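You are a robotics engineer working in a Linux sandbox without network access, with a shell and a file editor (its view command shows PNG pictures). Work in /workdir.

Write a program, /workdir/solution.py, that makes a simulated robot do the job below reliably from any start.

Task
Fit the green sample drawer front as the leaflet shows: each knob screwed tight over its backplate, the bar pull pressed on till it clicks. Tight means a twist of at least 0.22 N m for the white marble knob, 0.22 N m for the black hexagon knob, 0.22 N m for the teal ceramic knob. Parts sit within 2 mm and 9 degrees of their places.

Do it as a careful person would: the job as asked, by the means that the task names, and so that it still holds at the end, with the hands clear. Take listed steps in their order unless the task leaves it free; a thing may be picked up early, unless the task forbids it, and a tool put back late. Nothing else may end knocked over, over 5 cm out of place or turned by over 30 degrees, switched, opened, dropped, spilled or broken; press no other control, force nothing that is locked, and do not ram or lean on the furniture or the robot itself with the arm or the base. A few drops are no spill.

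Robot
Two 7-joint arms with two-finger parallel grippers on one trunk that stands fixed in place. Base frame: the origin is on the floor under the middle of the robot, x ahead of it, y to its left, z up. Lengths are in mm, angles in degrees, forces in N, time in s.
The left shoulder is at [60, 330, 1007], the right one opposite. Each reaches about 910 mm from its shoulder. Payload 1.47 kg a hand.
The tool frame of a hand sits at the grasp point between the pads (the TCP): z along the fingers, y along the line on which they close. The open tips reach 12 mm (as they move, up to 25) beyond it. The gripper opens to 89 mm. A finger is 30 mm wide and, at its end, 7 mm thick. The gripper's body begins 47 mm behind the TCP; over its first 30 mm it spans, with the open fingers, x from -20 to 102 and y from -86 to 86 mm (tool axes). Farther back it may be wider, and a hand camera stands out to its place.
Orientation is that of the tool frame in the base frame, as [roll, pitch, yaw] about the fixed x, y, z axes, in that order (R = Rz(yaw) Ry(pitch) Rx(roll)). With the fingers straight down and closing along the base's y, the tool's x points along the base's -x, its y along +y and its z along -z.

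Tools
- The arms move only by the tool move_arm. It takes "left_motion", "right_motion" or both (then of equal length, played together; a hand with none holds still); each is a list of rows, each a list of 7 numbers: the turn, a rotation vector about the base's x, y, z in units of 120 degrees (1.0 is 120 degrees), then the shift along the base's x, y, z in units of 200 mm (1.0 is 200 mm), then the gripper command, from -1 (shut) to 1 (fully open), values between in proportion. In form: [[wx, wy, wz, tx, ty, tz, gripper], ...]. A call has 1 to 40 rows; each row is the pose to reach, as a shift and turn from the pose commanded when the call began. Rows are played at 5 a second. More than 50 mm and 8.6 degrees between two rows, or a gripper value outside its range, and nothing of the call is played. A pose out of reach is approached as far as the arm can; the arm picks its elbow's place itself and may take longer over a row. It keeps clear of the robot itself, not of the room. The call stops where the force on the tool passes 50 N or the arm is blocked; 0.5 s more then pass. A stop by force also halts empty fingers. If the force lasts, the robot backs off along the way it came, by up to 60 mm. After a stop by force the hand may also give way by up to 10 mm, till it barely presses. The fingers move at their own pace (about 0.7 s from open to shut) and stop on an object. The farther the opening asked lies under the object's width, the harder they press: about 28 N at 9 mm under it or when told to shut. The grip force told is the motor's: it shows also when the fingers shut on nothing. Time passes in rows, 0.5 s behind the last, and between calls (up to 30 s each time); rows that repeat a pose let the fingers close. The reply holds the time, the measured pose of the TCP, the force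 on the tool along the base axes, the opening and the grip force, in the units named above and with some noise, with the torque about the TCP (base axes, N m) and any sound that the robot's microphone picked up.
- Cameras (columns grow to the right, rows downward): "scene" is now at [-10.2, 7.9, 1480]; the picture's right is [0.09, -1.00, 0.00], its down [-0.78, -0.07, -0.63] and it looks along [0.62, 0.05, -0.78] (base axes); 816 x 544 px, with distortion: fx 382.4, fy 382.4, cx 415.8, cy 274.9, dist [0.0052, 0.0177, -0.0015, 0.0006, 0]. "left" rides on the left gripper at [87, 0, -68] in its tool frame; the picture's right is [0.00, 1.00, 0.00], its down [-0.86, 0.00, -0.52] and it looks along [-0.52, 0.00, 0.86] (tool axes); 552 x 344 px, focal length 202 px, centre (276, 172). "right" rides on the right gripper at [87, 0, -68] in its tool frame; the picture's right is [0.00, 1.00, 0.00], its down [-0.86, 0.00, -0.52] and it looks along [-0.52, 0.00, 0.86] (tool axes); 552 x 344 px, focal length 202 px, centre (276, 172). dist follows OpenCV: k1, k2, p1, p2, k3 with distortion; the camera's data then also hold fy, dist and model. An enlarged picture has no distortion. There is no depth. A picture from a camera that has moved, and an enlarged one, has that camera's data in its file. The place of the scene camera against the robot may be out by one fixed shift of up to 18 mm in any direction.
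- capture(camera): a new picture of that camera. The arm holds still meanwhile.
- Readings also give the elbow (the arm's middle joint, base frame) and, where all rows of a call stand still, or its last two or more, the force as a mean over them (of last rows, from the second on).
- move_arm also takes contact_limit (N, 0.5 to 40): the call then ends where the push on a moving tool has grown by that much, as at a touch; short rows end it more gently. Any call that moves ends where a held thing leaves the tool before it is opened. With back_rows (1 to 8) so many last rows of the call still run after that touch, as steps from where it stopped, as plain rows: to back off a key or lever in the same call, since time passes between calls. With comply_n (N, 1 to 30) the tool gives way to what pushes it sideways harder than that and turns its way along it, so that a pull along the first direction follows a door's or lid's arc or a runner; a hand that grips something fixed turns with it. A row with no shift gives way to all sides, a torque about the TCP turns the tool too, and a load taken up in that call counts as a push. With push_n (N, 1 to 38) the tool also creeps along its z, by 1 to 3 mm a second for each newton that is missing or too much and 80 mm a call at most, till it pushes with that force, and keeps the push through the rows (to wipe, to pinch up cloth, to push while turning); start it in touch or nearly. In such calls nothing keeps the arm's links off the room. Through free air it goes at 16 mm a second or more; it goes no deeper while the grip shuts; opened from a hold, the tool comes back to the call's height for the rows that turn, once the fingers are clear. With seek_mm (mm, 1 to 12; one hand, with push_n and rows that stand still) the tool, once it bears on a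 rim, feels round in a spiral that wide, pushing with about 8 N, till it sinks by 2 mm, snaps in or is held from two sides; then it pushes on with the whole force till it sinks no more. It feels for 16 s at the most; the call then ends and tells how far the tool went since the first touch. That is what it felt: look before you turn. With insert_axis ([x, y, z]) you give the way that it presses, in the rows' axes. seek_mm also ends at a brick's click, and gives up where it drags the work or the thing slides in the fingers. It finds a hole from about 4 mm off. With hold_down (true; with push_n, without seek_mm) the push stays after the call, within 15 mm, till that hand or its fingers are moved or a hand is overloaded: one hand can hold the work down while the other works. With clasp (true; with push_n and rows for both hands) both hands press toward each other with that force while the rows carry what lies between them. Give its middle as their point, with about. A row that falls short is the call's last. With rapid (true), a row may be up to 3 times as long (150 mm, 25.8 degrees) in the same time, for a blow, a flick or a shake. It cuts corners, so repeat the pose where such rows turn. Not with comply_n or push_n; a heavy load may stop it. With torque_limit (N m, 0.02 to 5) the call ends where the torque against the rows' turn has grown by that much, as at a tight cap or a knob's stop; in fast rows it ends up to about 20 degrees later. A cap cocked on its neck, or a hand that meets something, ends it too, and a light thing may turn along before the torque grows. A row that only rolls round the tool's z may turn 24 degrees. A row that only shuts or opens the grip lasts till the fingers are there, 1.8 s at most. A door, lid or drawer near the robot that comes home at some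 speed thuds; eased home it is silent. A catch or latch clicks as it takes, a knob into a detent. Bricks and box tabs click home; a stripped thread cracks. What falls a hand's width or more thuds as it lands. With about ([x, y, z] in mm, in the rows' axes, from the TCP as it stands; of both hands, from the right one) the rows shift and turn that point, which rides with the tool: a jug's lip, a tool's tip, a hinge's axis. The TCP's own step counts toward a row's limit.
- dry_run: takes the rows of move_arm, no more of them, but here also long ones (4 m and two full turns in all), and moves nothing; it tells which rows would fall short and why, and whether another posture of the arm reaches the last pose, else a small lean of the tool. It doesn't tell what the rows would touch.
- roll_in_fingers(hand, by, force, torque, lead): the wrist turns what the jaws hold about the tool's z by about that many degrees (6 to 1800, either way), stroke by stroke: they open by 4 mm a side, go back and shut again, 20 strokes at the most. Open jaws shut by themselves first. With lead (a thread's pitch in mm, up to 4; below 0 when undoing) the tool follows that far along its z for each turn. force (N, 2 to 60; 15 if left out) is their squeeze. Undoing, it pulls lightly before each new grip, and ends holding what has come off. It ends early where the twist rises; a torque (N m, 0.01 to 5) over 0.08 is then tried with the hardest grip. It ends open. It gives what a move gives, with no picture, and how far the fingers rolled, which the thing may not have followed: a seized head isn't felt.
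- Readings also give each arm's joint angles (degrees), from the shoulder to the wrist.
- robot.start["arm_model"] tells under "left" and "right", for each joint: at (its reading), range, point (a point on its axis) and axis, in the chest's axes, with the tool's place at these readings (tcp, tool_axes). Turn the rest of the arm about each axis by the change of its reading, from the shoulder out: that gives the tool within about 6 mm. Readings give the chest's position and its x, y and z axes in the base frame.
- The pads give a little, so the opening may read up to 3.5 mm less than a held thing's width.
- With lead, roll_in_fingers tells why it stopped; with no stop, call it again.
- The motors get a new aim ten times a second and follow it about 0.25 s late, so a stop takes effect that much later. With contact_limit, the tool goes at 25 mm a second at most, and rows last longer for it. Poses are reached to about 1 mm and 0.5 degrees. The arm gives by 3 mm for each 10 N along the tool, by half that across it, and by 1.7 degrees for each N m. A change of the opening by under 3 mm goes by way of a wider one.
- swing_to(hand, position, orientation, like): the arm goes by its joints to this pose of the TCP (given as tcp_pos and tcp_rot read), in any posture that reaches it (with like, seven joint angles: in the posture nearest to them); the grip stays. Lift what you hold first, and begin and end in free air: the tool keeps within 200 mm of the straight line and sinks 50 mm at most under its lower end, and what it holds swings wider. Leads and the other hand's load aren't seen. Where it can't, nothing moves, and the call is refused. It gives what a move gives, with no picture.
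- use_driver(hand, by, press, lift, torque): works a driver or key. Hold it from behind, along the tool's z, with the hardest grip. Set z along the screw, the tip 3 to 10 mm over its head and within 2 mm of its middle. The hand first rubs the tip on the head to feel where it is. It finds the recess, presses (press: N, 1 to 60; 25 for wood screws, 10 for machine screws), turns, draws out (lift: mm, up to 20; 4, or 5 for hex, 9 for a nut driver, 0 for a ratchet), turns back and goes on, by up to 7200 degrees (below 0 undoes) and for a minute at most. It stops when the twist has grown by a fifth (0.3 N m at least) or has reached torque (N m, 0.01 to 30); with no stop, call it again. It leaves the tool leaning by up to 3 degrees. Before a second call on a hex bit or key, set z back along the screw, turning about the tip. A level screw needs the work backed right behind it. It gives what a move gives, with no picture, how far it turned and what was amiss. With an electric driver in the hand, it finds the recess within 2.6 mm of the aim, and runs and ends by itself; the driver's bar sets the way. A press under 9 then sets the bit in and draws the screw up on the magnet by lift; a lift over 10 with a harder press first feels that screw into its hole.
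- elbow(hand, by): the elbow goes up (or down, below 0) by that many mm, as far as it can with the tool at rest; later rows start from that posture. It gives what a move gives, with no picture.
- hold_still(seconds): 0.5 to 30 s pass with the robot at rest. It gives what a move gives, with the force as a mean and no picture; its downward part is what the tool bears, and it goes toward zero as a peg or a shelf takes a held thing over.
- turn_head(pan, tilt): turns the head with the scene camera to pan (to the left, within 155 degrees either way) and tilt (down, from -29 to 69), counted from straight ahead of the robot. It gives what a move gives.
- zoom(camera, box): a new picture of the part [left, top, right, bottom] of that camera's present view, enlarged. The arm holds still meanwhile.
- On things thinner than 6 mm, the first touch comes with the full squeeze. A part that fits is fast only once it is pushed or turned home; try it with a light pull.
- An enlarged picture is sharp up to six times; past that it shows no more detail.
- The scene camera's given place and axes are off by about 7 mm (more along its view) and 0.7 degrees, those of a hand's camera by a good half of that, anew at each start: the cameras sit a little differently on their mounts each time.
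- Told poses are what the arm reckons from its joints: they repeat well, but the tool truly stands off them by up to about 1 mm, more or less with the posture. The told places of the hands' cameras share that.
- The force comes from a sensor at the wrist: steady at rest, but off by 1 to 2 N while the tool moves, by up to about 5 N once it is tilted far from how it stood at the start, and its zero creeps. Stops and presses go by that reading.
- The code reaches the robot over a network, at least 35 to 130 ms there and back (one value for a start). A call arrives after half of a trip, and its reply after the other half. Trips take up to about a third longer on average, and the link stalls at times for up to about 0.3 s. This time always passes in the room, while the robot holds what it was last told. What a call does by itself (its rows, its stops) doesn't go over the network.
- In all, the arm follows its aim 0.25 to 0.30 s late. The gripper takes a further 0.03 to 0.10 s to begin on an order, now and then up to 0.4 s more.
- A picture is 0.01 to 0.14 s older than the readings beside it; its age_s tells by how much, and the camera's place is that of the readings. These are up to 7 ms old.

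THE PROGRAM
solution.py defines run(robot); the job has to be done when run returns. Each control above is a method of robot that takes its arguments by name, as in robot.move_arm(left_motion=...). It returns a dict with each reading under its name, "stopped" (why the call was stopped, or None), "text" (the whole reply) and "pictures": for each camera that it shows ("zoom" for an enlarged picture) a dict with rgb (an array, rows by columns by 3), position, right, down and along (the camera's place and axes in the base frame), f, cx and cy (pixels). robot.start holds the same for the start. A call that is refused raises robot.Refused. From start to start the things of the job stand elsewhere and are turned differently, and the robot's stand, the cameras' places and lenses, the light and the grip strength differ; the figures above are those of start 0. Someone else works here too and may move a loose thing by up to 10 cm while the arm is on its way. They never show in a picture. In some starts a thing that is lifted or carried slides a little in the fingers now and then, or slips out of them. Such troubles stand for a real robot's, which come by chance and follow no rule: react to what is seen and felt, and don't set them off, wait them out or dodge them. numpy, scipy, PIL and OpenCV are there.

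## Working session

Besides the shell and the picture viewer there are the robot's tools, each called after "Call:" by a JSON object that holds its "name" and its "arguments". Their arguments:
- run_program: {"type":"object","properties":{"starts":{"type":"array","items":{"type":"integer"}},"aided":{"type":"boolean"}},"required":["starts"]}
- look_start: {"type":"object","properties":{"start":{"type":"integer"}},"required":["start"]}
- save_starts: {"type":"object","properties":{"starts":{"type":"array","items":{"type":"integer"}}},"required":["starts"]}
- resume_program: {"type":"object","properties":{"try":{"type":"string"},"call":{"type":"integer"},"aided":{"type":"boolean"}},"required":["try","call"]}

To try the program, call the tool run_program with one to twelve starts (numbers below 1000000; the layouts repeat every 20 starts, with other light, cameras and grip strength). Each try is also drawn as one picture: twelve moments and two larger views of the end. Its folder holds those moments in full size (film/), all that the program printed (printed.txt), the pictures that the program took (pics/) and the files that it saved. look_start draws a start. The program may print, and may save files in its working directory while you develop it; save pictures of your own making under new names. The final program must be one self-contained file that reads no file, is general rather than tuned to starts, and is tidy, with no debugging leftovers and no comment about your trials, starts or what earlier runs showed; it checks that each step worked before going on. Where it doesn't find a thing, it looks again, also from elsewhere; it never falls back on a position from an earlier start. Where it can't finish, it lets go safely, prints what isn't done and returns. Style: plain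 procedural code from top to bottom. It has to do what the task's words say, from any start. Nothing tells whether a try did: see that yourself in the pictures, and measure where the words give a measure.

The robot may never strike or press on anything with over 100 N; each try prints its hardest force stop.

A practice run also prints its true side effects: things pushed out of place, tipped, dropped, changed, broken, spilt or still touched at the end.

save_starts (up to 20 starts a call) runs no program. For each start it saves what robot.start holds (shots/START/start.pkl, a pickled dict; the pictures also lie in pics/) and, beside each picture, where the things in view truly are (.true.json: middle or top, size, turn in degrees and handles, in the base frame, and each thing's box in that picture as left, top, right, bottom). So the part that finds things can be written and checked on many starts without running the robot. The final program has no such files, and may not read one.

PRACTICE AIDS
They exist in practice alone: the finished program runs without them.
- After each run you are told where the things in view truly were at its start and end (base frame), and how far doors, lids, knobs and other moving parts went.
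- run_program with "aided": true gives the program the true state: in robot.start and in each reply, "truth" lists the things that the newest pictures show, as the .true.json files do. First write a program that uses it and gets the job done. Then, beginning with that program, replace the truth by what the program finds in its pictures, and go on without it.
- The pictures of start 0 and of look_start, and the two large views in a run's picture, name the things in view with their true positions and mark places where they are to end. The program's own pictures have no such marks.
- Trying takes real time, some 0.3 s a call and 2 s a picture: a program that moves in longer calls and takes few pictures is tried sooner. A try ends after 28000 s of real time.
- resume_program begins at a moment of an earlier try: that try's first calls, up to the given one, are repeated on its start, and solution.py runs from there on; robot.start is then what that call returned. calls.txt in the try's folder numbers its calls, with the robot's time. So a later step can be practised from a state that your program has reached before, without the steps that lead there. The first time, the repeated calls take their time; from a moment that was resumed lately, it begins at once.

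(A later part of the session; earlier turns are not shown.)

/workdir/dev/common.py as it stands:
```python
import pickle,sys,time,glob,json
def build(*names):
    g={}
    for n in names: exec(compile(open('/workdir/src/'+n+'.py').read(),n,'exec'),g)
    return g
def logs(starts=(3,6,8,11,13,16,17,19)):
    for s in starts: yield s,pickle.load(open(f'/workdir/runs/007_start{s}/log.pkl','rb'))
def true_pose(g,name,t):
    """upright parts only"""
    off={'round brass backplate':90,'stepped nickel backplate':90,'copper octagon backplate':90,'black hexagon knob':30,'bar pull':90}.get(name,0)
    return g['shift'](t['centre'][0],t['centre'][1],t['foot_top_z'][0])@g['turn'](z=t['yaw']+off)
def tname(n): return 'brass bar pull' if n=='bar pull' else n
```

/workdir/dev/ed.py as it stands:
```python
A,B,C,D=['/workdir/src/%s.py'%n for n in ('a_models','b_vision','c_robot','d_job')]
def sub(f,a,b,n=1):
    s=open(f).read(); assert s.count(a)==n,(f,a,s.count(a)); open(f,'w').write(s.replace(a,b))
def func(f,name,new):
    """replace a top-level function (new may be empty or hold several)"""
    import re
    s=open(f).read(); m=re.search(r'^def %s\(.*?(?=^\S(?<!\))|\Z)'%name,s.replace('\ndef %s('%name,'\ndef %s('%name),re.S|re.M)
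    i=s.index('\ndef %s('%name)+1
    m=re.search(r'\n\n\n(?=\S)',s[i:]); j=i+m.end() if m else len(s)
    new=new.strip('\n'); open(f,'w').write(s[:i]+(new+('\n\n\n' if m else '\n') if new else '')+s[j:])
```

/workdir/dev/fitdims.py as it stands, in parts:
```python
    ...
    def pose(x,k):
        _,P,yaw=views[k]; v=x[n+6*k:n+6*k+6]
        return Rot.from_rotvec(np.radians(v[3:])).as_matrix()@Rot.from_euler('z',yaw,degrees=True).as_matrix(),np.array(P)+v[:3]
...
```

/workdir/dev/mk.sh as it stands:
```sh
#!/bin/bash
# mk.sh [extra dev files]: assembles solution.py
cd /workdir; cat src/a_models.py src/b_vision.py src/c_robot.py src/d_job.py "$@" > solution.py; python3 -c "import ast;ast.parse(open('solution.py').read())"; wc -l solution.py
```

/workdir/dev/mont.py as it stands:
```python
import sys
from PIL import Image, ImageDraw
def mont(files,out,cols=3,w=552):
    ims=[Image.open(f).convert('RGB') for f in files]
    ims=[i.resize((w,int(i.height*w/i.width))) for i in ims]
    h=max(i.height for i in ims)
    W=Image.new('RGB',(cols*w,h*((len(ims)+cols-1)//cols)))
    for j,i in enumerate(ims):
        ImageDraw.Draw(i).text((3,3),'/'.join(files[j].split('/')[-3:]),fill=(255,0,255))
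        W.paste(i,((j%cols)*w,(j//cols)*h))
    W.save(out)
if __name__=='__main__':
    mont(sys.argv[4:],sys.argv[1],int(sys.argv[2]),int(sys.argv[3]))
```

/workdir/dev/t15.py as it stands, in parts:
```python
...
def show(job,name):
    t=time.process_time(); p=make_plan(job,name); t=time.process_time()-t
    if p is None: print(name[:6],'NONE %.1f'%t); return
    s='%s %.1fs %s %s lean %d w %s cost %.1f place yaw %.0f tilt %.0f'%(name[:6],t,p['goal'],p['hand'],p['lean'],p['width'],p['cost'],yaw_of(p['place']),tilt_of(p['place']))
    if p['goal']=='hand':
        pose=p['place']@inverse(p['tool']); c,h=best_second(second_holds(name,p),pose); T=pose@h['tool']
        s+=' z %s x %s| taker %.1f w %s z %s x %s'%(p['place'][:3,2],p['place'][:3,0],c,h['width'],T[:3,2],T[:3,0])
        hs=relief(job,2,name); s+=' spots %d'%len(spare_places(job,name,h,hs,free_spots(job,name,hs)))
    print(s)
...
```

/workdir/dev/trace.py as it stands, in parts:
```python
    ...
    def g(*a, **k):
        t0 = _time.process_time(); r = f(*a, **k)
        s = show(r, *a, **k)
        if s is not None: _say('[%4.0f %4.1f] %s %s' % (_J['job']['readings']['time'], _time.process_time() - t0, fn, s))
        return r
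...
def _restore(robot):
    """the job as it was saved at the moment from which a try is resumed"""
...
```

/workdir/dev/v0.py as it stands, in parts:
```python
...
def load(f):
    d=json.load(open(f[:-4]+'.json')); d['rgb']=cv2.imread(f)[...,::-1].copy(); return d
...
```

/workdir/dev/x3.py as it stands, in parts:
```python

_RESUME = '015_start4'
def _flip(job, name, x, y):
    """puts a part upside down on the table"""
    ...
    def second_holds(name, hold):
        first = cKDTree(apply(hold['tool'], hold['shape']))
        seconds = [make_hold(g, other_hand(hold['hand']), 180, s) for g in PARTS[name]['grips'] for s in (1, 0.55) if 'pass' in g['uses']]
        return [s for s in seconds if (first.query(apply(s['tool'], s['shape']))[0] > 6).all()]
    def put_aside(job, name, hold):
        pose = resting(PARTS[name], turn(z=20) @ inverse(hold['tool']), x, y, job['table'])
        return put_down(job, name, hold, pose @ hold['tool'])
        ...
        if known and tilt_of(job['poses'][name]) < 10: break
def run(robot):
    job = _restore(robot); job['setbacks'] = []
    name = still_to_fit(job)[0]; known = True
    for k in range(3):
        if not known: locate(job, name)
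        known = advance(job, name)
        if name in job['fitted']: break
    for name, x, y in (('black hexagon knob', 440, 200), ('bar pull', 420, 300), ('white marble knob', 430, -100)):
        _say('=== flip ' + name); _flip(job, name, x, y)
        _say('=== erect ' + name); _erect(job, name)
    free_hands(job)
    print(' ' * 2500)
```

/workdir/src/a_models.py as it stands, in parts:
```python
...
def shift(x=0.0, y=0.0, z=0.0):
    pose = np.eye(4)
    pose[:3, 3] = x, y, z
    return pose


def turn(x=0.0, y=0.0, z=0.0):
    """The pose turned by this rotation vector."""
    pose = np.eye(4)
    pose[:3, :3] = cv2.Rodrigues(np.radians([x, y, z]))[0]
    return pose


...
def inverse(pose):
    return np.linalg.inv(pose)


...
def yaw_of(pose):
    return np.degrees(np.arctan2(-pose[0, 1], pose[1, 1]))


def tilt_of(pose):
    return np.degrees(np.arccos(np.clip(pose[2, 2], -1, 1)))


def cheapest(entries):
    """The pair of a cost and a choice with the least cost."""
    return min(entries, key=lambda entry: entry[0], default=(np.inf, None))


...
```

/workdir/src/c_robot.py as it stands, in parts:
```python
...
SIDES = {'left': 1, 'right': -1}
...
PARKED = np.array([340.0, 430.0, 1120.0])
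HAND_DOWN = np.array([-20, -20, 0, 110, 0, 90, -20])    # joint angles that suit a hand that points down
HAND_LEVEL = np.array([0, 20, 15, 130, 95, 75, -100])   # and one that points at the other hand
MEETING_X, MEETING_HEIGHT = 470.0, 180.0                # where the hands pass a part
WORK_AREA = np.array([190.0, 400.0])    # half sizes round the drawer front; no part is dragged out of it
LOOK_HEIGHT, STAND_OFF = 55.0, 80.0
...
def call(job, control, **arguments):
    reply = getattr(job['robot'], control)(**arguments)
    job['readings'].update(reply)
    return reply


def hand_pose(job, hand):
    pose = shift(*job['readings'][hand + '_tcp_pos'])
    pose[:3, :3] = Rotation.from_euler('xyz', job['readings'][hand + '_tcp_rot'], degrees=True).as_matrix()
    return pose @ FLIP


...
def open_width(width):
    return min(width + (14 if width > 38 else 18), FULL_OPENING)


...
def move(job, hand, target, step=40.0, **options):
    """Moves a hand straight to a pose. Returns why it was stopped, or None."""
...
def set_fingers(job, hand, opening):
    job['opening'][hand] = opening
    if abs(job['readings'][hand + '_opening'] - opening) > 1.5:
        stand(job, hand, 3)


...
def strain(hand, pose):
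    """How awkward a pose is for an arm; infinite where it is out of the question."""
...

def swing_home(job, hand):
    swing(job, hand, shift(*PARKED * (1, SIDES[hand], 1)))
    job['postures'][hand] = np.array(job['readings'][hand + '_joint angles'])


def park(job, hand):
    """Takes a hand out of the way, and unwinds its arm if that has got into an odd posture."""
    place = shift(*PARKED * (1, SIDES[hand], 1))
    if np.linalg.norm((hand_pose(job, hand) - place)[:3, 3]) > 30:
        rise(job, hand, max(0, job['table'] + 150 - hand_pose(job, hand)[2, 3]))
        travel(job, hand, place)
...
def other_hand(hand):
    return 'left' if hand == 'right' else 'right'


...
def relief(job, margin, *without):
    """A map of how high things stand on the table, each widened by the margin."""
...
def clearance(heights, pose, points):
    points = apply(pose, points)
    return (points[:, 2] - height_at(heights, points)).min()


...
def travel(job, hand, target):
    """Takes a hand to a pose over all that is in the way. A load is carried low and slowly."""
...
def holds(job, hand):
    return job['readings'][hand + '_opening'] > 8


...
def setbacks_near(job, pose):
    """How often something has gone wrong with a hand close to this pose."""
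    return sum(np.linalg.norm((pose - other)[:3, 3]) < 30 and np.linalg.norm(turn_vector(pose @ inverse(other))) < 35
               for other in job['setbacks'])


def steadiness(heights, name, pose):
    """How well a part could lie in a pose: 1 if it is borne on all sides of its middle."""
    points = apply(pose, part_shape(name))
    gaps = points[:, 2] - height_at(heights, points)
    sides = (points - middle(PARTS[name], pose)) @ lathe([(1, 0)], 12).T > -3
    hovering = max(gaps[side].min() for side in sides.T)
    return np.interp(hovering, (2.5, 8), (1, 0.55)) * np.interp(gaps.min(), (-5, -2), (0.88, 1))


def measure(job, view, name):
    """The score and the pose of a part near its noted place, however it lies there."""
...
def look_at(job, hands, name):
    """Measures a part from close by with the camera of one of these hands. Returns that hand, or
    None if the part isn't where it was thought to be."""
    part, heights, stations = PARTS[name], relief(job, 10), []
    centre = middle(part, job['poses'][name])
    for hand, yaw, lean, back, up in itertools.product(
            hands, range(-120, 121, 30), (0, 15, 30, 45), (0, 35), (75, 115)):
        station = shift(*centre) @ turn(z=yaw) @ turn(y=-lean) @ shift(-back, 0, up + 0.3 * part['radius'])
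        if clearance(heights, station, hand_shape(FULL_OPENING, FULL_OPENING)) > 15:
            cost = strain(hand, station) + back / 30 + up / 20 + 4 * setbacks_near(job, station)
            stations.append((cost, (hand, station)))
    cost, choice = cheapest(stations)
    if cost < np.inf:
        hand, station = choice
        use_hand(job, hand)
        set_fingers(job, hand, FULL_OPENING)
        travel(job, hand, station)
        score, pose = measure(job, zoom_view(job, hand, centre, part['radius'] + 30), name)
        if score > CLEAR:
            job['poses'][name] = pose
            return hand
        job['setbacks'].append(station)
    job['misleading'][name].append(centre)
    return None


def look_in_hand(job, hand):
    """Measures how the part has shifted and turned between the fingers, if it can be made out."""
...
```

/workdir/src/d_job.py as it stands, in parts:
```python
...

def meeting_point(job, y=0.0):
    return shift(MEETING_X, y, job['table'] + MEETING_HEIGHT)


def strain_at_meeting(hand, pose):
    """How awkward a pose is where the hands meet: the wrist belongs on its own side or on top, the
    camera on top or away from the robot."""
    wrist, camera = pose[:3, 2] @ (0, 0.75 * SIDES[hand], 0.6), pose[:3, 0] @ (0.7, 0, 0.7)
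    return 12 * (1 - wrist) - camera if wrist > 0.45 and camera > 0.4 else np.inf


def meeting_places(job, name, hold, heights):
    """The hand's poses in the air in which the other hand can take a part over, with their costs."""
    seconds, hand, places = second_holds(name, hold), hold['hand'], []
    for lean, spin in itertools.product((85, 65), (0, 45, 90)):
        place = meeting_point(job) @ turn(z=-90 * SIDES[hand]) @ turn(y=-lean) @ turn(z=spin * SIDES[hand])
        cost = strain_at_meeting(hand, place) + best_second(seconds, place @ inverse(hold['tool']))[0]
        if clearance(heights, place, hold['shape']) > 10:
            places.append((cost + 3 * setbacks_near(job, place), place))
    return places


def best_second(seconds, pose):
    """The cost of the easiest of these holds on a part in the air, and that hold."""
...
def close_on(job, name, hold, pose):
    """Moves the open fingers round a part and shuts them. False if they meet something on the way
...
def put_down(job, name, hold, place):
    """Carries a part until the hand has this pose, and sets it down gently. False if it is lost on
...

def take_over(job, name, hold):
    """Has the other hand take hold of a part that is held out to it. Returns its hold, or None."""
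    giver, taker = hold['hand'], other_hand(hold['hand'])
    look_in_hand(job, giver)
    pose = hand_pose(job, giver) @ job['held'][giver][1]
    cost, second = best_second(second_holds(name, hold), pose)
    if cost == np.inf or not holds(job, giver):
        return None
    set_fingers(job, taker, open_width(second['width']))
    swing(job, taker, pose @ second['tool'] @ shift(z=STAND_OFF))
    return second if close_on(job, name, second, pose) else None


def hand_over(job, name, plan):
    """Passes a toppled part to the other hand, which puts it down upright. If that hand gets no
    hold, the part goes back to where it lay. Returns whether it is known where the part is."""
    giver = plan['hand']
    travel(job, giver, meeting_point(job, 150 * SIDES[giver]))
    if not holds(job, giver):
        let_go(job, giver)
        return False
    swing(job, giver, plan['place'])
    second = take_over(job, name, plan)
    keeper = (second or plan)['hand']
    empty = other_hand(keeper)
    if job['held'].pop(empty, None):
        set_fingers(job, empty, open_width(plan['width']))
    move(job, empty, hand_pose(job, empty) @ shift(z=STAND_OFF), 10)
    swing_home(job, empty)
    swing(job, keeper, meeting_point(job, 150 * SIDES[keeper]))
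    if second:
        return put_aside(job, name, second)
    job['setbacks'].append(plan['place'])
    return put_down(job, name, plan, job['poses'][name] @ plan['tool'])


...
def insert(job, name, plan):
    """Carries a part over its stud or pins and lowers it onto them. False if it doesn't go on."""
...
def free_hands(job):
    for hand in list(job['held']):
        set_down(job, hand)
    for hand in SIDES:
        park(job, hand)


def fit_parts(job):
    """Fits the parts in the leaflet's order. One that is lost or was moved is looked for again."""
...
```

```bash
cd /workdir; cut -c1-170 runs/018_start4/printed.txt
```

```text
[ 355  0.0] swing_home left
[ 356  0.0] swing_home right
[ 362  8.2] look_at steppe left 0.72 [546.2 324.1 742.1] err [-1.9  1.8 -2.8] tilt 172.7/180 yaw 0.5
[ 362  0.2] make_plan left goal=hand lean -170 w 76 cost 15.8 place [470.    0.  918.9] yaw -90 tilt 85
[ 378  0.0] close_on True left w 76 open 76.0 miss [0.8 0.6 1.7]
   REFUSED swing_to it found no way there; nothing moved
[ 389  0.0] look_in_hand None 0.88 [ 11.8  -0.  -11.6] err [ 0.7  0.6 -0.5] tilt 92.9/92 yaw 1.6
[ 400  0.0] close_on True right w 40 open 40.0 miss [-0.  -0.7  0.4]
[ 407  0.0] swing_home left
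[ 414  0.0] look_in_hand None 0.96 [ -1.   -0.  -25.6] err [-0.6  0.1 -1.1] tilt 0.6/0 yaw -0.0
[ 420  0.1] put_down True [589.6 -19.1 762.7]
[ 420  0.3] hand_over True
[ 423  0.4] look_at steppe right 0.92 [590.  -18.7 762.4] err [ 0.   0.3 -1.6] tilt 0.3/0 yaw -0.0
[ 429  0.2] make_plan left goal=seat lean 0 w 40 cost 1.6 place [649.  101.3 788.5] yaw 0 tilt 0
[ 434  0.4] look_at steppe left 0.91 [590.3 -17.7 763.4] err [ 0.3  1.3 -0.6] tilt 0.1/0 yaw 0.1
[ 434  0.1] make_plan left goal=seat lean 0 w 40 cost 1.6 place [649.  101.3 788.5] yaw 0 tilt 0
[ 443  0.0] close_on True left w 40 open 40.0 miss [-0.5 -0.6  1. ]
   ! move_arm stopped in row 8 (left hand): the held thing left the tool; the commanded pose is now the measured one None {}
[ 447  0.1] travel FAILED left at [647.6 100.7 813.7] for [648.2 101.4 812.5] open 0.0
[ 447  0.1] insert False foot 24.2 open 0.0
[ 450  0.0] set_down left
[ 450  0.0] put_down False [648.5 100.6 788.1]
[ 455  3.5] survey 0.84 lf [824. 123.] -5 rack True ste [633  78 763] t1 | cop [658 431 755] t2 | whi [ 719 -240  739] t1 | bla [ 589 -397  739] t1 | tea [ 574 -192  739]
[ 466  0.4] look_at steppe left 0.87 [632.4  78.4 762.8] err [-0.6  1.4 -1.2] tilt 0.1/0 yaw 0.5
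[ 466  0.1] make_plan left goal=seat lean 0 w 40 cost 3.5 place [637.  101.3 788.5] yaw 0 tilt 0
[ 474  0.0] close_on True left w 40 open 40.0 miss [-0.3 -0.8  1.4]
   ! move_arm stopped in row 1 (left hand): the held thing left the tool; the commanded pose is now the measured one None {}
[ 476  0.0] travel FAILED left at [620.1  76.1 811.1] for [636.6 101.2 812.9] open 0.0
[ 476  0.0] insert False foot 21.2 open 0.0
[ 480  0.0] set_down left
[ 480  0.0] put_down False [632.3  78.3 785.1]
=== flip black hexagon knob
[ 491  0.4] look_at black  right 0.93 [ 588.1 -396.6  738.8] err [ 0.1  0.4 -1.2] tilt 0.2/0 yaw -0.0
[ 491  0.7] make_plan right goal=hand lean 0 w 32 cost 9.3 place [470.    0.  918.9] yaw 85 tilt 85
[ 499  0.0] close_on True right w 32 open 32.0 miss [0.2 0.2 0.3]
[ 509  0.0] look_in_hand None 0.82 [ -0.3   0.  -45.2] err [-0.2  2.  -0.5] tilt 85.0/85 yaw -0.2
[ 520  0.0] close_on True left w 22 open 21.2 miss [-0.3 -0.  -0.4]
[ 526  0.0] swing_home right
[ 533  0.1] look_in_hand None 0.51 [  0.4   0.  -17.4] err [ 0.5 -0.1 -0.5] tilt 179.4/179 yaw -6.9
[ 539  0.1] put_down True [440.7 200.2 771.2]
[ 539  0.2] hand_over True
=== erect black hexagon knob
[ 543  3.7] survey 0.85 lf [824. 123.] -5 rack True ste [633  78 764] t2 | cop [658 431 755] t3 | whi [ 718 -240  739] t1 | bla [439 200 771] t179 | tea [ 574 -192  739] 
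[ 554  0.4] look_at black  right 0.97 [440.3 200.3 770.9] err [-0.7  0.2 -1.1] tilt 179.6/180 yaw -0.3
[ 562  0.8] make_plan left goal=hand lean -180 w 22 cost 9.4 place [470.    0.  918.9] yaw -85 tilt 85
[ 567  0.3] look_at black  left 0.96 [440.3 201.  771.2] err [-0.6  1.  -0.8] tilt 179.5/180 yaw 0.1
[ 567  0.7] make_plan left goal=hand lean -180 w 22 cost 9.4 place [470.    0.  918.9] yaw -85 tilt 85
[ 575  0.0] close_on True left w 22 open 20.4 miss [ 0.2 -0.2 -0.4]
[ 582  0.1] look_in_hand None 0.50 [ -3.9  -0.  -15.3] err [-2.1 -0.3 -2. ] tilt 93.0/95 yaw -5.9
[ 594  0.0] close_on True right w 32 open 34.4 miss [ 0.5 -0.6 -0.2]
[ 600  0.0] swing_home left
[ 608  0.0] look_in_hand None 0.81 [  3.6  -0.1 -43.9] err [ 0.1  1.1 -1.4] tilt 3.9/4 yaw -0.3
[ 614  0.1] put_down True [590.4   1.7 763. ]
[ 614  0.3] hand_over True
=== flip bar pull
[ 620  1.4] look_at bar pu right 0.90 [ 482.5 -100.2  738.6] err [-0.3  0.8 -1.4] tilt 0.4/0 yaw -0.4
[ 626  0.2] make_plan left goal=hand lean 0 w 14 cost 10.1 place [470.    0.  918.9] yaw -90 tilt 85
[ 633  1.3] look_at bar pu left 0.81 [480.3 -95.  730.7] err [-2.1  4.1 -9.4] tilt 6.7/0 yaw -1.7
[ 633  0.2] make_plan left goal=hand lean 0 w 14 cost 10.3 place [470.    0.  918.9] yaw -90 tilt 85
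[ 642  0.0] close_on True left w 14 open 14.0 miss [ 1.3  0.3 -0.2]
   REFUSED swing_to it found no way there; nothing moved
[ 652  0.1] look_in_hand None 0.75 [  9.4   0.4 -40.3] err [ 0.5 -1.8  3.7] tilt 93.0/92 yaw 0.8
[ 664  0.0] close_on True right w 16 open 16.0 miss [ 0.2 -0.2 -0.6]
[ 673  0.0] swing_home left
[ 684  0.0] travel FAILED right at [409.3 301.1 832.1] for [403.6 345.1 797.1] open 16.0
[ 691  0.0] set_down right
[ 691  0.1] put_down False [423.8 255.7 773.3]
[ 691  0.2] hand_over False
=== erect bar pull
[ 699  3.5] survey 0.75 lf [823. 123.] -5 rack True ste [631  78 764] t1 | cop [657 430 756] t3 | whi [ 718 -240  739] t1 | bla [590   1 763] t1 | tea [ 574 -192  739] t0
[ 708  0.7] look_at bar pu left 0.84 [423.7 257.  772.1] err [-0.4  1.  -0.9] tilt 179.6/180 yaw -0.2
[ 708  0.1] make_plan left goal=hand lean -175 w 16 cost 7.3 place [470.    0.  918.9] yaw -90 tilt 85
[ 716  0.0] close_on True left w 16 open 16.0 miss [-0.1  0.7  0. ]
   REFUSED swing_to it found no way there; nothing moved
   ! swing_to stopped (left hand): the held thing left the tool; the commanded pose is now the measured one thud {'hand': 'left', 'position': [470.0, 0.0, 918.90000004787
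[ 724  0.1] look_in_hand None 0.00 [ -0.6 -48.  -13.7] err [-144.7  -52.1  197.6] tilt 142.2/178 yaw -19.5
[ 728  0.0] swing_home right
[ 734  0.0] set_down left
[ 734  0.0] put_down False [469.7 102.2 905.6]
[ 734  0.2] hand_over False
[ 738 15.4] survey 0.67 lf [824. 123.] -5 rack True ste [633  78 764] t2 | cop [659 431 754] t2 | whi [ 718 -240  739] t1 | bla [590   2 763] t1 | tea [ 574 -192  739] t0
[ 760  1.4] look_at bar pu left 0.89 [480.9  54.9 772.9] err [ 0.3  2.  -1. ] tilt 178.7/178 yaw 0.1
[ 760  0.2] make_plan left goal=hand lean -180 w 16 cost 7.7 place [470.    0.  918.9] yaw -0 tilt 85
[ 769  0.0] close_on True left w 16 open 16.0 miss [-0.4 -0.2  0.1]
[ 777  0.0] look_in_hand None 0.82 [ -0.2  48.  -11.1] err [-0.5  1.2  0.4] tilt 95.4/95 yaw -0.2
[ 788  0.0] close_on True right w 14 open 14.0 miss [-0.1 -0.2 -0.4]
[ 794  0.0] swing_home left
   REFUSED swing_to it found no way there; nothing moved
[ 804  0.0] look_in_hand None 0.85 [ -0.2   0.1 -47.2] err [ 0.2  0.4 -1.4] tilt 1.8/1 yaw -0.1
[ 810  0.1] put_down True [470.1 140.3 738.8]
[ 810  0.2] hand_over True
=== flip white marble knob
[ 818  0.3] look_at white  right 0.80 [ 717.7 -239.7  739.2] err [-0.4  1.3 -0.8] tilt 0.4/0 yaw 0.0
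[ 818  1.0] make_plan right goal=hand lean 0 w 34 cost 9.4 place [470.    0.  918.9] yaw 85 tilt 85
[ 826  0.0] close_on True right w 34 open 33.6 miss [ 0.8 -0.6 -0.3]
[ 835  0.0] look_in_hand None 0.95 [ -1.1   0.  -46.2] err [-0.8  1.2 -0.5] tilt 84.4/85 yaw 0.0
[ 845  0.0] close_on True left w 22 open 20.4 miss [-0.4  0.4 -1. ]
[ 851  0.0] swing_home right
   ! swing_to stopped (left hand): the held thing left the tool; the commanded pose is now the measured one thud {'like': [-20.0, -20.0, 0.0, 110.0, 0.0, 90.0, -20.0], 'h
   ! move_arm  thud {}
[ 857  0.0] set_down left
[ 857  0.0] put_down False [398.3 108.4 850.6]
[ 857  0.1] hand_over False
=== erect white marble knob
[ 861 11.4] survey 0.87 lf [824. 123.] -5 rack True ste [632  78 764] t1 | cop [657 430 755] t3 | bla [590   1 763] t2 | tea [ 574 -192  739] t0 | bar [469 140 740] t2
[ 940 19.4] sweep white marble knob [590.    1.9 763.1]
[ 952  1.7] look_at white  None 0.56 [590.    1.9 763.1] err [543.  555.8 761.6] tilt 0.5/93 yaw 0.0
[ 959 11.4] survey 0.86 lf [824. 123.] -5 rack True ste [633  78 764] t2 | cop [658 431 755] t2 | whi [589   1 763] t2 | bla [609   4 773] t57 | tea [ 574 -192  739] t0 |
[ 976  1.5] look_at white  None 0.20 [589.1   1.5 762.7] err [542.5 555.6 761.2] tilt 1.6/93 yaw 0.0
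[ 983 10.9] survey 0.87 lf [823. 123.] -5 rack True ste [632  78 764] t1 | cop [657 430 756] t4 | bla [608   3 772] t55 | tea [ 574 -192  739] t0 | bar [469 141 740] t1
[1048  0.0] swing_home left
[1089 27.4] sweep white marble knob [525.6 434.3 738.9]
[1099  1.0] look_at white  None 0.32 [525.6 434.3 738.9] err [478.5 988.2 737.4] tilt 0.6/93 yaw 0.0
[1105 10.3] survey 0.87 lf [824. 123.] -5 rack True ste [633  78 764] t2 | cop [658 430 755] t3 | bla [590   1 763] t1 | tea [ 574 -192  739] t0 | bar [469 140 740] t1
[1213 30.4] sweep white marble knob [585.7  34.6 763.2]
[1223  0.0] swing_home right
[1227  1.9] look_at white  None 0.32 [585.7  34.6 763.2] err [538.6 588.8 761.7] tilt 0.7/93 yaw 0.0
                                                                                                                                                                          
```

```bash
cd /workdir; grep -n " 63[0-4]\.[0-9] s" runs/018_start4/calls.txt; grep -B4 "^\[ 633  1.3" runs/018_start4/detail.txt | cut -c1-200; ls runs/018_start4/pics | tr '\n' ' ' | cut -c1-3000; ls runs/018_start4/*.pkl | tr '\n' ' '; cat dev/t12.py | head -40
```

```text
351:351 631.9 s move_arm
352:352 632.8 s move_arm
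353:353 632.9 s zoom
354:354 634.3 s dry_run
[ 626  0.2] make_plan left goal=hand lean 0 w 14 cost 10.1 place [470.    0.  918.9] yaw -90 tilt 85
      . 628.1 move l E[ -52  291 1280] J[-19 -34   0 122   0  92 -20] {'left_motion': 3} pos [339.8, 429.9, 1119.9] rot [179.9, 0.0, -0.1] F [-0.1, 0.3, -0.1] open 88.8  
      . 631.9 move l E[ 248  230 1215] J[ 21  37  32  91 -22  59  -2] {'left_motion': 16} pos [483.5, -100.0, 849.8] rot [180.0, 0.2, -60.0] F [-0.5, 0.2, 0.5] open 88.8  
      . 632.8 move l E[ 247  231 1216] J[ 20  36  32  92 -21  58  -2] {'left_motion': 1} pos [482.3, -100.1, 849.9] rot [179.9, 0.0, -60.1] F [-0.1, 0.6, -0.2] open 88.8  
[ 633  1.3] look_at bar pu left 0.81 [480.3 -95.  730.7] err [-2.1  4.1 -9.4] tilt 6.7/0 yaw -1.7
235_zoom.json 235_zoom.png 247_zoom.json 247_zoom.png 259_zoom.json 259_zoom.png 268_zoom.json 268_zoom.png 275_zoom.json 275_zoom.png 290_zoom.json 290_zoom.png 291_zoom.json 291_zoom.png 292_zoom.json 292_zoom.png 297_zoom.json 297_zoom.png 313_zoom.json 313_zoom.png 325_zoom.json 325_zoom.png 337_zoom.json 337_zoom.png 345_zoom.json 345_zoom.png 346_zoom.json 346_zoom.png 347_zoom.json 347_zoom.png 352_zoom.json 352_zoom.png 360_zoom.json 360_zoom.png 372_zoom.json 372_zoom.png 383_zoom.json 383_zoom.png 392_zoom.json 392_zoom.png 400_zoom.json 400_zoom.png 413_zoom.json 413_zoom.png 432_zoom.json 432_zoom.png 433_zoom.json 433_zoom.png 434_zoom.json 434_zoom.png 438_zoom.json 438_zoom.png 451_zoom.json 451_zoom.png 460_zoom.json 460_zoom.png 461_zoom.json 461_zoom.png 462_zoom.json 462_zoom.png 467_zoom.json 467_zoom.png 478_zoom.json 478_zoom.png 491_zoom.json 491_zoom.png 499_zoom.json 499_zoom.png 510_zoom.json 510_zoom.png 525_zoom.json 525_zoom.png 526_zoom.json 526_zoom.png 527_zoom.json 527_zoom.png 528_zoom.json 528_zoom.png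 529_zoom.json 529_zoom.png 530_zoom.json 530_zoom.png 534_left.json 534_left.png 537_left.json 537_left.png 541_left.json 541_left.png 544_left.json 544_left.png 547_left.json 547_left.png 550_left.json 550_left.png 553_left.json 553_left.png 556_left.json 556_left.png 559_left.json 559_left.png 566_right.json 566_right.png 570_right.json 570_right.png 576_zoom.json 576_zoom.png 580_zoom.json 580_zoom.png 581_zoom.json 581_zoom.png 582_zoom.json 582_zoom.png 583_zoom.json 583_zoom.png 584_zoom.json 584_zoom.png 585_zoom.json 585_zoom.png 588_zoom.json 588_zoom.png 592_zoom.json 592_zoom.png 593_zoom.json 593_zoom.png 594_zoom.json 594_zoom.png 595_zoom.json 595_zoom.png 597_zoom.json 597_zoom.png 598_zoom.json 598_zoom.png 601_left.json 601_left.png 604_left.json 604_left.png 607_left.json 607_left.png 610_left.json 610_left.png 613_left.json 613_left.png 616_left.json 616_left.png 619_left.json 619_left.png 622_left.json 622_left.png 625_left.json 625_left.png 633_right.json 633_right.png 636_right.json 636_right.png 639_right.json 639_right.png 642_right.json 642_right.png 645_right.json 645_right.png 648_right.json 648_right.png 651_right.json 651_right.png 654_right.json 654_right.png 657_right.json 657_right.png 664_zoom.json 664_zoom.png 668_zoom.json 668_zoom.png 669_zoom.json 669_zoom.png 670_zoom.json 670_zoom.png 671_zoom.json 671_zoom.png 672_zoom.json 672_zoom.png 673_zoom.json 673_zoom.png 676_left.json 676_left.png 679_left.json 679_left.png 682_left.json 682_left.png 685_left.json 685_left.png 688_left.json 688_left.png 691_left.json 691_left.png 694_left.json 694_left.png 698_left.json 698_left.png 701_left.json 701_left.png 707_right.json 707_right.png 710_right.json 710_right.png 713_right.json 713_right.png 716_right.json 716_right.png 719_right.json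 719_right.png 722_right.json 722_right.png 725_right.json 725_right.png 728_right.json 728_right.png 731_right.json 731_right.png 739_zoom.json 739
runs/018_start4/job_00356.3.pkl runs/018_start4/job_00419.6.pkl runs/018_start4/job_00455.1.pkl runs/018_start4/job_00479.6.pkl runs/018_start4/job_00543.4.pkl runs/018_start4/job_00614.2.pkl runs/018_start4/job_00699.4.pkl runs/018_start4/job_00737.6.pkl runs/018_start4/job_00809.7.pkl runs/018_start4/job_00939.9.pkl runs/018_start4/job_00959.4.pkl runs/018_start4/job_01089.0.pkl runs/018_start4/job_01213.1.pkl from common import *
import v0
G=build('a_models','b_vision','c_robot','d_job'); globals().update(G)
np.set_printoptions(precision=1,suppress=True,linewidth=200)
cal=pickle.load(open('/tmp/cal.pkl','rb'))
n='stepped nickel backplate'; part=PARTS[n]; ims=[]
for s,L in logs((3,6,8,17)):
    w,m,f=cal[s]['scene']; T=L[-1][2]
    T={}
    for x in L: T.update(x[2])
    v=[make_view(p['zoom'],w,m) for tag,p,_,r in L if tag=='survey'][1]
    P=true_pose(G,n,T[n]); c=apply(f,(-30,475,0))
    for lev in (740,748,755):
        found=sorted(match_tile(v,part,attitudes(part,(0,)),c[0],c[1],lev,95),key=lambda m:-m[0])[:3]
        print(s,lev,[(round(a,2),(b-P)[:3,3]) for a,b in found], [round(float(refine(v,part,b,(5,5,.5,3,3,10))[0]),2) for a,b in found])
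    print(refine(v,part,P,(5,5,.5,3,3,10))[0])
    u=project(v,P[:3,3]).astype(int); ims.append(cv2.resize((v['image'][u[1]-60:u[1]+60,u[0]-70:u[0]+70]*190).clip(0,255).astype(np.uint8),None,fx=2,fy=2))
cv2.imwrite('/tmp/a.png',np.hstack(ims)[...,::-1])
```

View /workdir/runs/018_start4/pics/352_zoom.png

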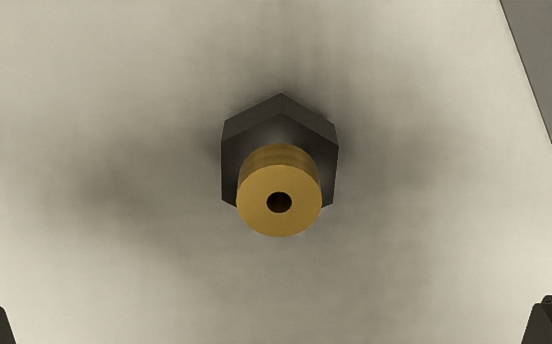

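```bash
cd /workdir; cat runs/018_start4/pics/352_zoom.json | cut -c1-700; cat >> dev/common.py <<'EOF'
def load_view(g,run,n,job,cam):
    import numpy as np, cv2
    f=glob.glob('/workdir/runs/%s/pics/%03d_*.png'%(run,n))[0]
    d=json.load(open(f[:-3]+'json')); d['rgb']=cv2.imread(f)[...,::-1]
    for a,b in (('f','focal'),('f','fx')):
        if a not in d and b in d: d[a]=d[b]
    return g['make_view'](d,job['cameras'][cam]['white'],job['cameras'][cam]['mount'])
EOF
```

```text
{"position": [480.8, 275.4, 902.0], "right": [0.8661, -0.4998, -0.0014], "down": [-0.4288, -0.7443, 0.5119], "along": [-0.2568, -0.4429, -0.859], "f": 569.0, "cx": 277.4, "cy": 190.8, "age_s": 0.107}
```

```bash
cd /workdir; for n in 400 413 432 438 451; do echo $n $(cut -c1-50 runs/018_start4/pics/${n}_zoom.json); done; cat > /tmp/t.py <<'EOF'
import sys; sys.path.insert(0,'/workdir/dev')
from common import *
g=build('a_models','b_vision','c_robot','d_job'); globals().update(g)
np.set_printoptions(precision=1,suppress=True,linewidth=200)
job=pickle.load(open('/workdir/runs/018_start4/job_00614.2.pkl','rb'))
n='bar pull'
r0=g['refine']
def rf(v,p,pose,*a):
    s,q=r0(v,p,pose,*a); print('   ',pose[:3,3],'%.0f %.0f'%(tilt_of(pose),yaw_of(pose)),'->',round(s,2),q[:3,3],'%.1f %.1f'%(tilt_of(q),yaw_of(q))); return s,q
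g['refine']=rf
for k,cam in ((int(sys.argv[1]),'right'),(int(sys.argv[2]),'left')):
    v=load_view(g,'018_start4',k,job,cam)
    s,p=measure(job,v,n); print(s,p[:3,3],tilt_of(p)); job['poses'][n]=p
EOF
```

```text
400 {"position": [525.2, -174.2, 916.9], "right": [-0.
413 {"position": [470.1, 60.3, 1010.5], "right": [-1.0
432 {"position": [-5.6, 0.2, 1485.6], "right": [0.0017
438 {"position": [508.5, 259.1, 917.5], "right": [0.00
451 {"position": [381.1, 21.7, 1084.3], "right": [-0.6
```

```bash
cd /workdir; for n in 383 392; do echo $n $(cut -c1-50 runs/018_start4/pics/${n}_zoom.json); done; python3 /tmp/t.py 392 400; python3 dev/mont.py /tmp/a.png 2 552 runs/018_start4/pics/392_zoom.png runs/018_start4/pics/400_zoom.png
```

```text
383 {"position": [654.3, 58.1, 885.6], "right": [0.649
392 {"position": [557.1, -57.3, 918.5], "right": [0.5,
    [ 482.2 -100.4  738.9] 0 12 -> 0.9 [ 482.5 -100.2  738.6] 0.4 12.6
    [498.3 -93.3 747.6] 93 -168 -> 0.38 [495.5 -95.7 757.3] 113.7 -171.4
    [ 453.6 -106.4  761.6] 93 12 -> 0.54 [ 457.1 -105.9  757.7] 72.6 12.4
    [ 474.7 -112.9  771.9] 180 12 -> 0.3 [ 475.6 -114.5  771.9] 179.3 12.8
    [505.8 -94.5 761.6] 93 -168 -> 0.47 [505.5 -94.4 773.7] 113.4 -167.6
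    [488.5 -90.4 752.9] 0 12 -> 0.31 [488.4 -89.9 752.9] 1.8 12.1
    [ 447.4 -117.6  747.6] 93 12 -> 0.45 [ 446.5 -121.6  749.4] 97.0 10.8
    [ 487.2 -100.4  738.9] 0 6 -> 0.25 [487.  -99.4 738.7] 2.3 7.1
    [ 482.3 -100.1  739.6] 1 13 -> 0.9 [ 482.5 -100.2  738.4] 0.4 12.7
    [ 482.5 -100.2  738.6] 0 13 -> 0.9 [ 482.5 -100.2  738.4] 0.4 12.7
0.9036411420473249 [ 482.5 -100.2  738.6] 0.42025733156462014
    [482.7 -99.  738.9] 0 12 -> 0.65 [483.1 -99.2 738.9] 1.2 12.8
    [478.9 -95.2 771.9] 180 12 -> 0.46 [480.4 -95.1 772.2] 174.7 12.1
    [482.7 -99.  785.9] 180 12 -> 0.67 [483.4 -97.5 786. ] 175.4 12.7
    [ 486.4 -102.7  752.9] 0 12 -> 0.63 [ 484.8 -106.6  752.9] 11.7 14.9
    [502.5 -78.  747.6] 93 -168 -> 0.45 [499.8 -78.  757. ] 115.3 -167.6
    [ 455.3 -103.6  761.6] 93 12 -> 0.51 [ 455.7 -104.3  759.3] 81.0 12.7
    [507.5 -91.8 761.6] 93 -168 -> 0.46 [507.4 -91.2 765.6] 102.8 -167.9
    [449.1 -87.4 747.6] 93 12 -> 0.51 [451.2 -89.2 740.8] 70.4 13.0
    [ 482.5 -100.2  738.6] 0 13 -> 0.81 [480.3 -95.  730.7] 6.7 11.3
    [483.1 -99.2 738.9] 1 13 -> 0.81 [480.4 -95.1 730.8] 6.5 11.3
0.6931292937515223 [480.3 -95.  730.7] 6.666053006007925
```

View /tmp/a.png

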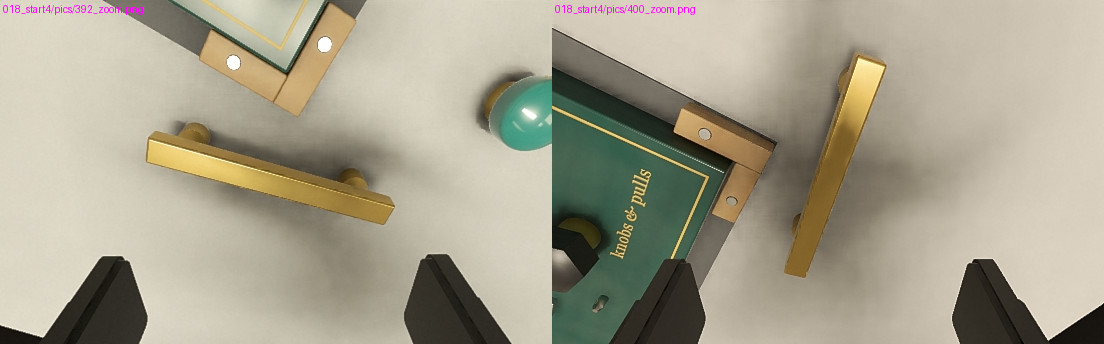

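```bash
cd /workdir; cat > /tmp/e.py <<'EOF'
import sys; sys.path.insert(0,'/workdir/dev')
from ed import *
sub(C,'''    return np.interp(hovering, (2.5, 8), (1, 0.55)) * np.interp(gaps.min(), (-5, -2), (0.88, 1))
''','''    sunk = np.interp(gaps.min(), (-5, -2), (0.88, 1)) * np.interp(points[:, 2].min() - heights.min(), (-8, -3), (0.7, 1))
    return np.interp(hovering, (2.5, 8), (1, 0.55)) * sunk
''')
sub(C,'''            cost = strain(hand, station) + back / 30 + up / 20 + 4 * setbacks_near(job, station)
''','''            end_on = abs(station[:3, 0] @ job['poses'][name][:3, 1]) * (part['kind'] == 'bar')
            cost = strain(hand, station) + back / 30 + up / 20 + 2 * end_on ** 2 + 4 * setbacks_near(job, station)
''')
func(C,'swing','')
func(C,'swing_home','''
def swing_home(job, hand):
    """Takes an arm by its joints to its parking place, in a posture that suits work on the table."""
    goal = dict(hand=hand, position=(PARKED * (1, SIDES[hand], 1)).tolist(), orientation=[180.0, 0.0, 0.0])
    try:
        call(job, 'swing_to', like=[-20, -20, 0, 110, 0, 90, -20], **goal)
    except job['robot'].Refused:
        call(job, 'swing_to', **goal)
    job['postures'][hand] = np.array(job['readings'][hand + '_joint angles'])
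''')
sub(C,'''HAND_DOWN = np.array([-20, -20, 0, 110, 0, 90, -20])    # joint angles that suit a hand that points down
HAND_LEVEL = np.array([0, 20, 15, 130, 95, 75, -100])   # and one that points at the other hand
MEETING_X, MEETING_HEIGHT = 470.0, 180.0                # where the hands pass a part
''','''MEETING_X = 490.0                       # where the hands pass a part
''')
func(D,'meeting_point','')
func(D,'meeting_places','''
def meeting_places(job, name, hold, heights):
    """The hand's poses in the air in which the other hand can take a part over, with their costs."""
    seconds, hand, places = second_holds(name, hold), hold['hand'], []
    for height, lean, spin in itertools.product((105, 130, 160), (85, 65), (0, 45, 90)):
        place = shift(MEETING_X, 0, job['table'] + height) @ turn(z=-90 * SIDES[hand])
        place = place @ turn(y=-lean) @ turn(z=spin * SIDES[hand])
        cost = strain_at_meeting(hand, place) + height / 30 + 3 * setbacks_near(job, place)
        if clearance(heights, place, hold['shape']) > 20:
            places.append((cost + best_second(seconds, place @ inverse(hold['tool']), heights, 20)[0], place))
    return places
''')
func(D,'best_second','''
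def best_second(seconds, pose, heights, margin):
    """The cost of the easiest of these holds on a part in the air, and that hold."""
    costs = [hold['cost'] + strain_at_meeting(hold['hand'], pose @ hold['tool']) for hold in seconds]
    return cheapest((cost, hold) for cost, hold in zip(costs, seconds)
                    if cost < np.inf and clearance(heights, pose @ hold['tool'], hold['shape']) > margin)
''')
func(D,'take_over','''
def righted(hand, pose):
    """The pose with the fingers down, clear of the other hand, from which a hand tips into this one."""
    tip = turn(x=np.degrees(np.arctan2(pose[1, 2], pose[2, 2])))
    return shift(y=60 * SIDES[hand]) @ shift(*pose[:3, 3]) @ tip @ shift(*-pose[:3, 3]) @ pose


def tip_into(job, hand, pose):
    return travel(job, hand, righted(hand, pose)) and travel(job, hand, pose)


def take_over(job, name, hold):
    """Has the other hand take hold of a part that is held out to it. Returns its hold, or None."""
    giver, taker = hold['hand'], other_hand(hold['hand'])
    look_in_hand(job, giver)
    pose = hand_pose(job, giver) @ job['held'][giver][1]
    _, second = best_second(second_holds(name, hold), pose, relief(job, 2, name), 5)
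    if second:
        set_fingers(job, taker, open_width(second['width']))
        if tip_into(job, taker, pose @ second['tool'] @ shift(z=STAND_OFF)) and close_on(job, name, second, pose):
            return second
    return None
''')
func(D,'hand_over','''
def hand_over(job, name, plan):
    """Passes a toppled part to the other hand, which puts it down upright. If that hand gets no
    hold, the part goes back to where it lay. Returns whether it is known where the part is."""
    second = tip_into(job, plan['hand'], plan['place']) and take_over(job, name, plan)
    keeper = (second or plan)['hand']
    empty = other_hand(keeper)
    if job['held'].pop(empty, None):
        set_fingers(job, empty, open_width(plan['width']))
    if tilt_of(hand_pose(job, empty)) > 5:
        move(job, empty, hand_pose(job, empty) @ shift(z=STAND_OFF), 10)
        travel(job, empty, righted(empty, hand_pose(job, empty)))
    park(job, empty)
    travel(job, keeper, righted(keeper, hand_pose(job, keeper)))
    if second:
        return put_aside(job, name, second)
    job['setbacks'] += [plan['place']] * holds(job, keeper)
    return put_down(job, name, plan, job['poses'][name] @ plan['tool'])
''')
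sub('/workdir/dev/t15.py',"best_second(second_holds(name,p),pose)","best_second(second_holds(name,p),pose,relief(job,2,name),20); s+=' h %.0f'%(p['place'][2,3]-job['table'])")
EOF
python3 /tmp/e.py; timeout 500 python3 -u dev/t15.py | cut -c1-200; python3 /tmp/t.py 392 400 | tail -1
```

```text
steppe 0.2s hand left lean -175 w 76 cost 12.6 place yaw -90 tilt 85 h 130 z [-0.   1.   0.1] x [ 0.  -0.1  1. ]| taker 2.3 w 40 z [ 0. -1.  0.] x [ 1.  0. -0.] spots 70
180 10 round  0.6s hand right lean -180 w 52 cost 8.9 place yaw 0 tilt 85 h 130 z [-0.  -1.   0.1] x [ 1. -0.  0.]| taker 2.8 w 52 z [ 0.   1.  -0.1] x [0.3 0.1 1. ] spots 130
180 130 round  0.6s hand right lean -180 w 52 cost 8.9 place yaw 0 tilt 85 h 130 z [-0.  -1.   0.1] x [ 1. -0.  0.]| taker 2.8 w 52 z [ 0.   1.  -0.1] x [0.3 0.1 1. ] spots 130
180 310 round  0.6s hand right lean -180 w 52 cost 8.9 place yaw 0 tilt 85 h 130 z [-0.  -1.   0.1] x [ 1. -0.  0.]| taker 2.8 w 52 z [ 0.   1.  -0.1] x [0.3 0.1 1. ] spots 130
180 10 steppe 0.1s hand right lean -180 w 40 cost 12.1 place yaw 90 tilt 85 h 130 z [-0.  -1.   0.1] x [0.  0.1 1. ]| taker 6.0 w 76 z [ 0.   1.  -0.1] x [ 1. -0. -0.] spots 22
180 130 steppe 0.2s hand right lean -180 w 76 cost 15.0 place yaw 90 tilt 85 h 130 z [-0.  -1.   0.1] x [0.  0.1 1. ]| taker 3.0 w 40 z [ 0.   1.  -0.1] x [ 1. -0. -0.] spots 75
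180 310 steppe 0.2s hand right lean -180 w 76 cost 15.0 place yaw 90 tilt 85 h 130 z [-0.  -1.   0.1] x [0.  0.1 1. ]| taker 3.0 w 40 z [ 0.   1.  -0.1] x [ 1. -0.  0.] spots 75
180 10 copper 0.2s hand right lean -180 w 50 cost 9.1 place yaw 90 tilt 85 h 130 z [-0.  -1.   0.1] x [0.  0.1 1. ]| taker 3.0 w 50 z [ 0.   1.  -0.1] x [ 1. -0. -0.] spots 115
180 130 copper 0.2s hand right lean -180 w 50 cost 9.2 place yaw 90 tilt 85 h 130 z [-0.  -1.   0.1] x [0.  0.1 1. ]| taker 3.0 w 50 z [ 0.   1.  -0.1] x [ 1. -0. -0.] spots 115
180 310 copper 0.2s hand right lean -180 w 50 cost 9.2 place yaw 90 tilt 85 h 130 z [-0.  -1.   0.1] x [0.  0.1 1. ]| taker 3.0 w 50 z [ 0.   1.  -0.1] x [ 1. -0.  0.] spots 115
90 10 white  0.5s spot right lean -65 w 34 cost 27.0 place yaw 40 tilt 65
90 130 white  0.5s spot right lean -55 w 34 cost 32.8 place yaw 40 tilt 55
90 310 white  1.1s hand left lean -110 w 22 cost 15.9 place yaw -90 tilt 65 h 105 z [-0.   0.9  0.4] x [ 0.  -0.4  0.9]| taker 2.0 w 34 z [ 0.  -0.7  0.7] x [1.  0.2 0.2] spots 105
180 10 white  1.1s hand right lean -180 w 22 cost 13.7 place yaw 85 tilt 85 h 130 z [-0.  -1.   0.1] x [0.7 0.1 0.7]| taker 4.9 w 34 z [ 0.   1.  -0.1] x [0.7 0.1 0.7] spots 120
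180 130 white  1.1s hand right lean -180 w 22 cost 13.7 place yaw 85 tilt 85 h 130 z [-0.  -1.   0.1] x [0.7 0.1 0.7]| taker 4.9 w 34 z [ 0.   1.  -0.1] x [0.7 0.1 0.7] spots 120
180 310 white  1.1s hand right lean -180 w 22 cost 13.7 place yaw 85 tilt 85 h 130 z [-0.  -1.   0.1] x [0.7 0.1 0.7]| taker 4.9 w 34 z [ 0.   1.  -0.1] x [0.7 0.1 0.7] spots 120
90 10 black  0.4s spot right lean -65 w 32 cost 27.0 place yaw 40 tilt 65
90 130 black  0.5s spot right lean -55 w 32 cost 26.0 place yaw 40 tilt 55
90 310 black  0.9s hand left lean -105 w 22 cost 17.4 place yaw -90 tilt 65 h 105 z [-0.   0.9  0.4] x [ 0.  -0.4  0.9]| taker 2.1 w 32 z [ 0.  -0.6  0.8] x [0.9 0.4 0.3] spots 105
180 10 black  0.8s hand right lean -180 w 22 cost 13.7 place yaw 85 tilt 85 h 130 z [-0.  -1.   0.1] x [0.7 0.1 0.7]| taker 5.0 w 32 z [ 0.   1.  -0.1] x [0.9 0.  0.5] spots 120
180 130 black  0.8s hand right lean -180 w 22 cost 13.7 place yaw 85 tilt 85 h 130 z [-0.  -1.   0.1] x [0.7 0.1 0.7]| taker 5.0 w 32 z [ 0.   1.  -0.1] x [0.9 0.  0.5] spots 120
180 310 black  0.8s hand right lean -180 w 22 cost 13.7 place yaw 85 tilt 85 h 130 z [-0.  -1.   0.1] x [0.7 0.1 0.7]| taker 5.0 w 32 z [ 0.   1.  -0.1] x [0.9 0.  0.5] spots 120
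70 10 teal c 0.6s spot right lean -50 w 34.5 cost 15.5 place yaw 40 tilt 50
70 130 teal c 0.6s spot left lean 35 w 34.5 cost 20.2 place yaw -40 tilt 35
70 310 teal c 0.7s spot right lean -40 w 34.5 cost 32.4 place yaw 40 tilt 40
180 10 teal c 1.1s hand right lean -180 w 22 cost 13.7 place yaw 85 tilt 85 h 130 z [-0.  -1.   0.1] x [0.7 0.1 0.7]| taker 4.9 w 34.5 z [ 0.   1.  -0.1] x [0.7 0.1 0.7] spots 120
180 130 teal c 1.1s hand right lean -180 w 22 cost 13.7 place yaw 85 tilt 85 h 130 z [-0.  -1.   0.1] x [0.7 0.1 0.7]| taker 4.9 w 34.5 z [ 0.   1.  -0.1] x [0.7 0.1 0.7] spots 120
180 310 teal c 1.1s hand right lean -180 w 22 cost 13.7 place yaw 85 tilt 85 h 130 z [-0.  -1.   0.1] x [0.7 0.1 0.7]| taker 4.9 w 34.5 z [ 0.   1.  -0.1] x [0.7 0.1 0.7] spots 120
93 10 bar pu 0.2s hand right lean -100 w 16 cost 13.9 place yaw 90 tilt 65 h 105 z [-0.  -0.9  0.4] x [0.  0.4 0.9]| taker 0.2 w 14 z [0.  0.6 0.8] x [ 1. -0. -0.] spots 30
93 130 bar pu 0.5s hand right lean -100 w 16 cost 16.1 place yaw 90 tilt 65 h 105 z [-0.  -0.9  0.4] x [0.  0.4 0.9]| taker 0.2 w 14 z [0.  0.6 0.8] x [ 1. -0. -0.] spots 30
93 310 bar pu 0.2s hand left lean -100 w 16 cost 13.9 place yaw -90 tilt 65 h 105 z [-0.   0.9  0.4] x [ 0.  -0.4  0.9]| taker 0.2 w 14 z [ 0.  -0.6  0.8] x [ 1.  0. -0.] spots 30
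180 10 bar pu 0.2s hand right lean -175 w 16 cost 10.7 place yaw 90 tilt 85 h 105 z [-0.  -1.   0.1] x [0.  0.1 1. ]| taker 2.3 w 14 z [0. 1. 0.] x [ 1. -0. -0.] spots 30
180 130 bar pu 0.2s hand left lean -175 w 16 cost 10.6 place yaw -90 tilt 85 h 105 z [-0.   1.   0.1] x [ 0.  -0.1  1. ]| taker 2.3 w 14 z [ 0. -1.  0.] x [1. 0. 0.] spots 30
180 310 bar pu 0.2s hand left lean -175 w 16 cost 10.6 place yaw -90 tilt 85 h 105 z [-0.   1.   0.1] x [ 0.  -0.1  1. ]| taker 2.3 w 14 z [ 0. -1.  0.] x [ 1.  0. -0.] spots 30
0.9152385553639687 [478.1 -99.6 737.9] 9.301110820831019
```

```bash
cd /workdir; python3 - <<'EOF'
s=open('dev/x3.py').read()
i=s.index('def run(robot)')
open('dev/xlib.py','w').write(s[:i].replace("_RESUME = '015_start4'\n",""))
open('dev/x3.py','w').write('''
_RESUME = '015_start8'
def run(robot):
    job = _restore(robot); job['setbacks'] = []
    fit_parts(job)
    free_hands(job)
    print(' ' * 2500)
''')
EOF
dev/mk.sh dev/trace.py dev/xlib.py dev/x3.py; grep -c "left the tool" runs/015_*/printed.txt; for s in 6 10 15 19; do ls runs/015_start$s/*.pkl | head -1; done
```

```text
1668 solution.py
runs/015_start10/printed.txt:0
runs/015_start11/printed.txt:4
runs/015_start13/printed.txt:0
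runs/015_start15/printed.txt:0
runs/015_start17/printed.txt:0
runs/015_start19/printed.txt:0
runs/015_start2/printed.txt:0
runs/015_start4/printed.txt:1
runs/015_start6/printed.txt:1
runs/015_start8/printed.txt:1
runs/015_start6/job_00089.1.pkl
runs/015_start10/job_00089.7.pkl
runs/015_start15/job_00086.0.pkl
runs/015_start19/job_00091.2.pkl
```

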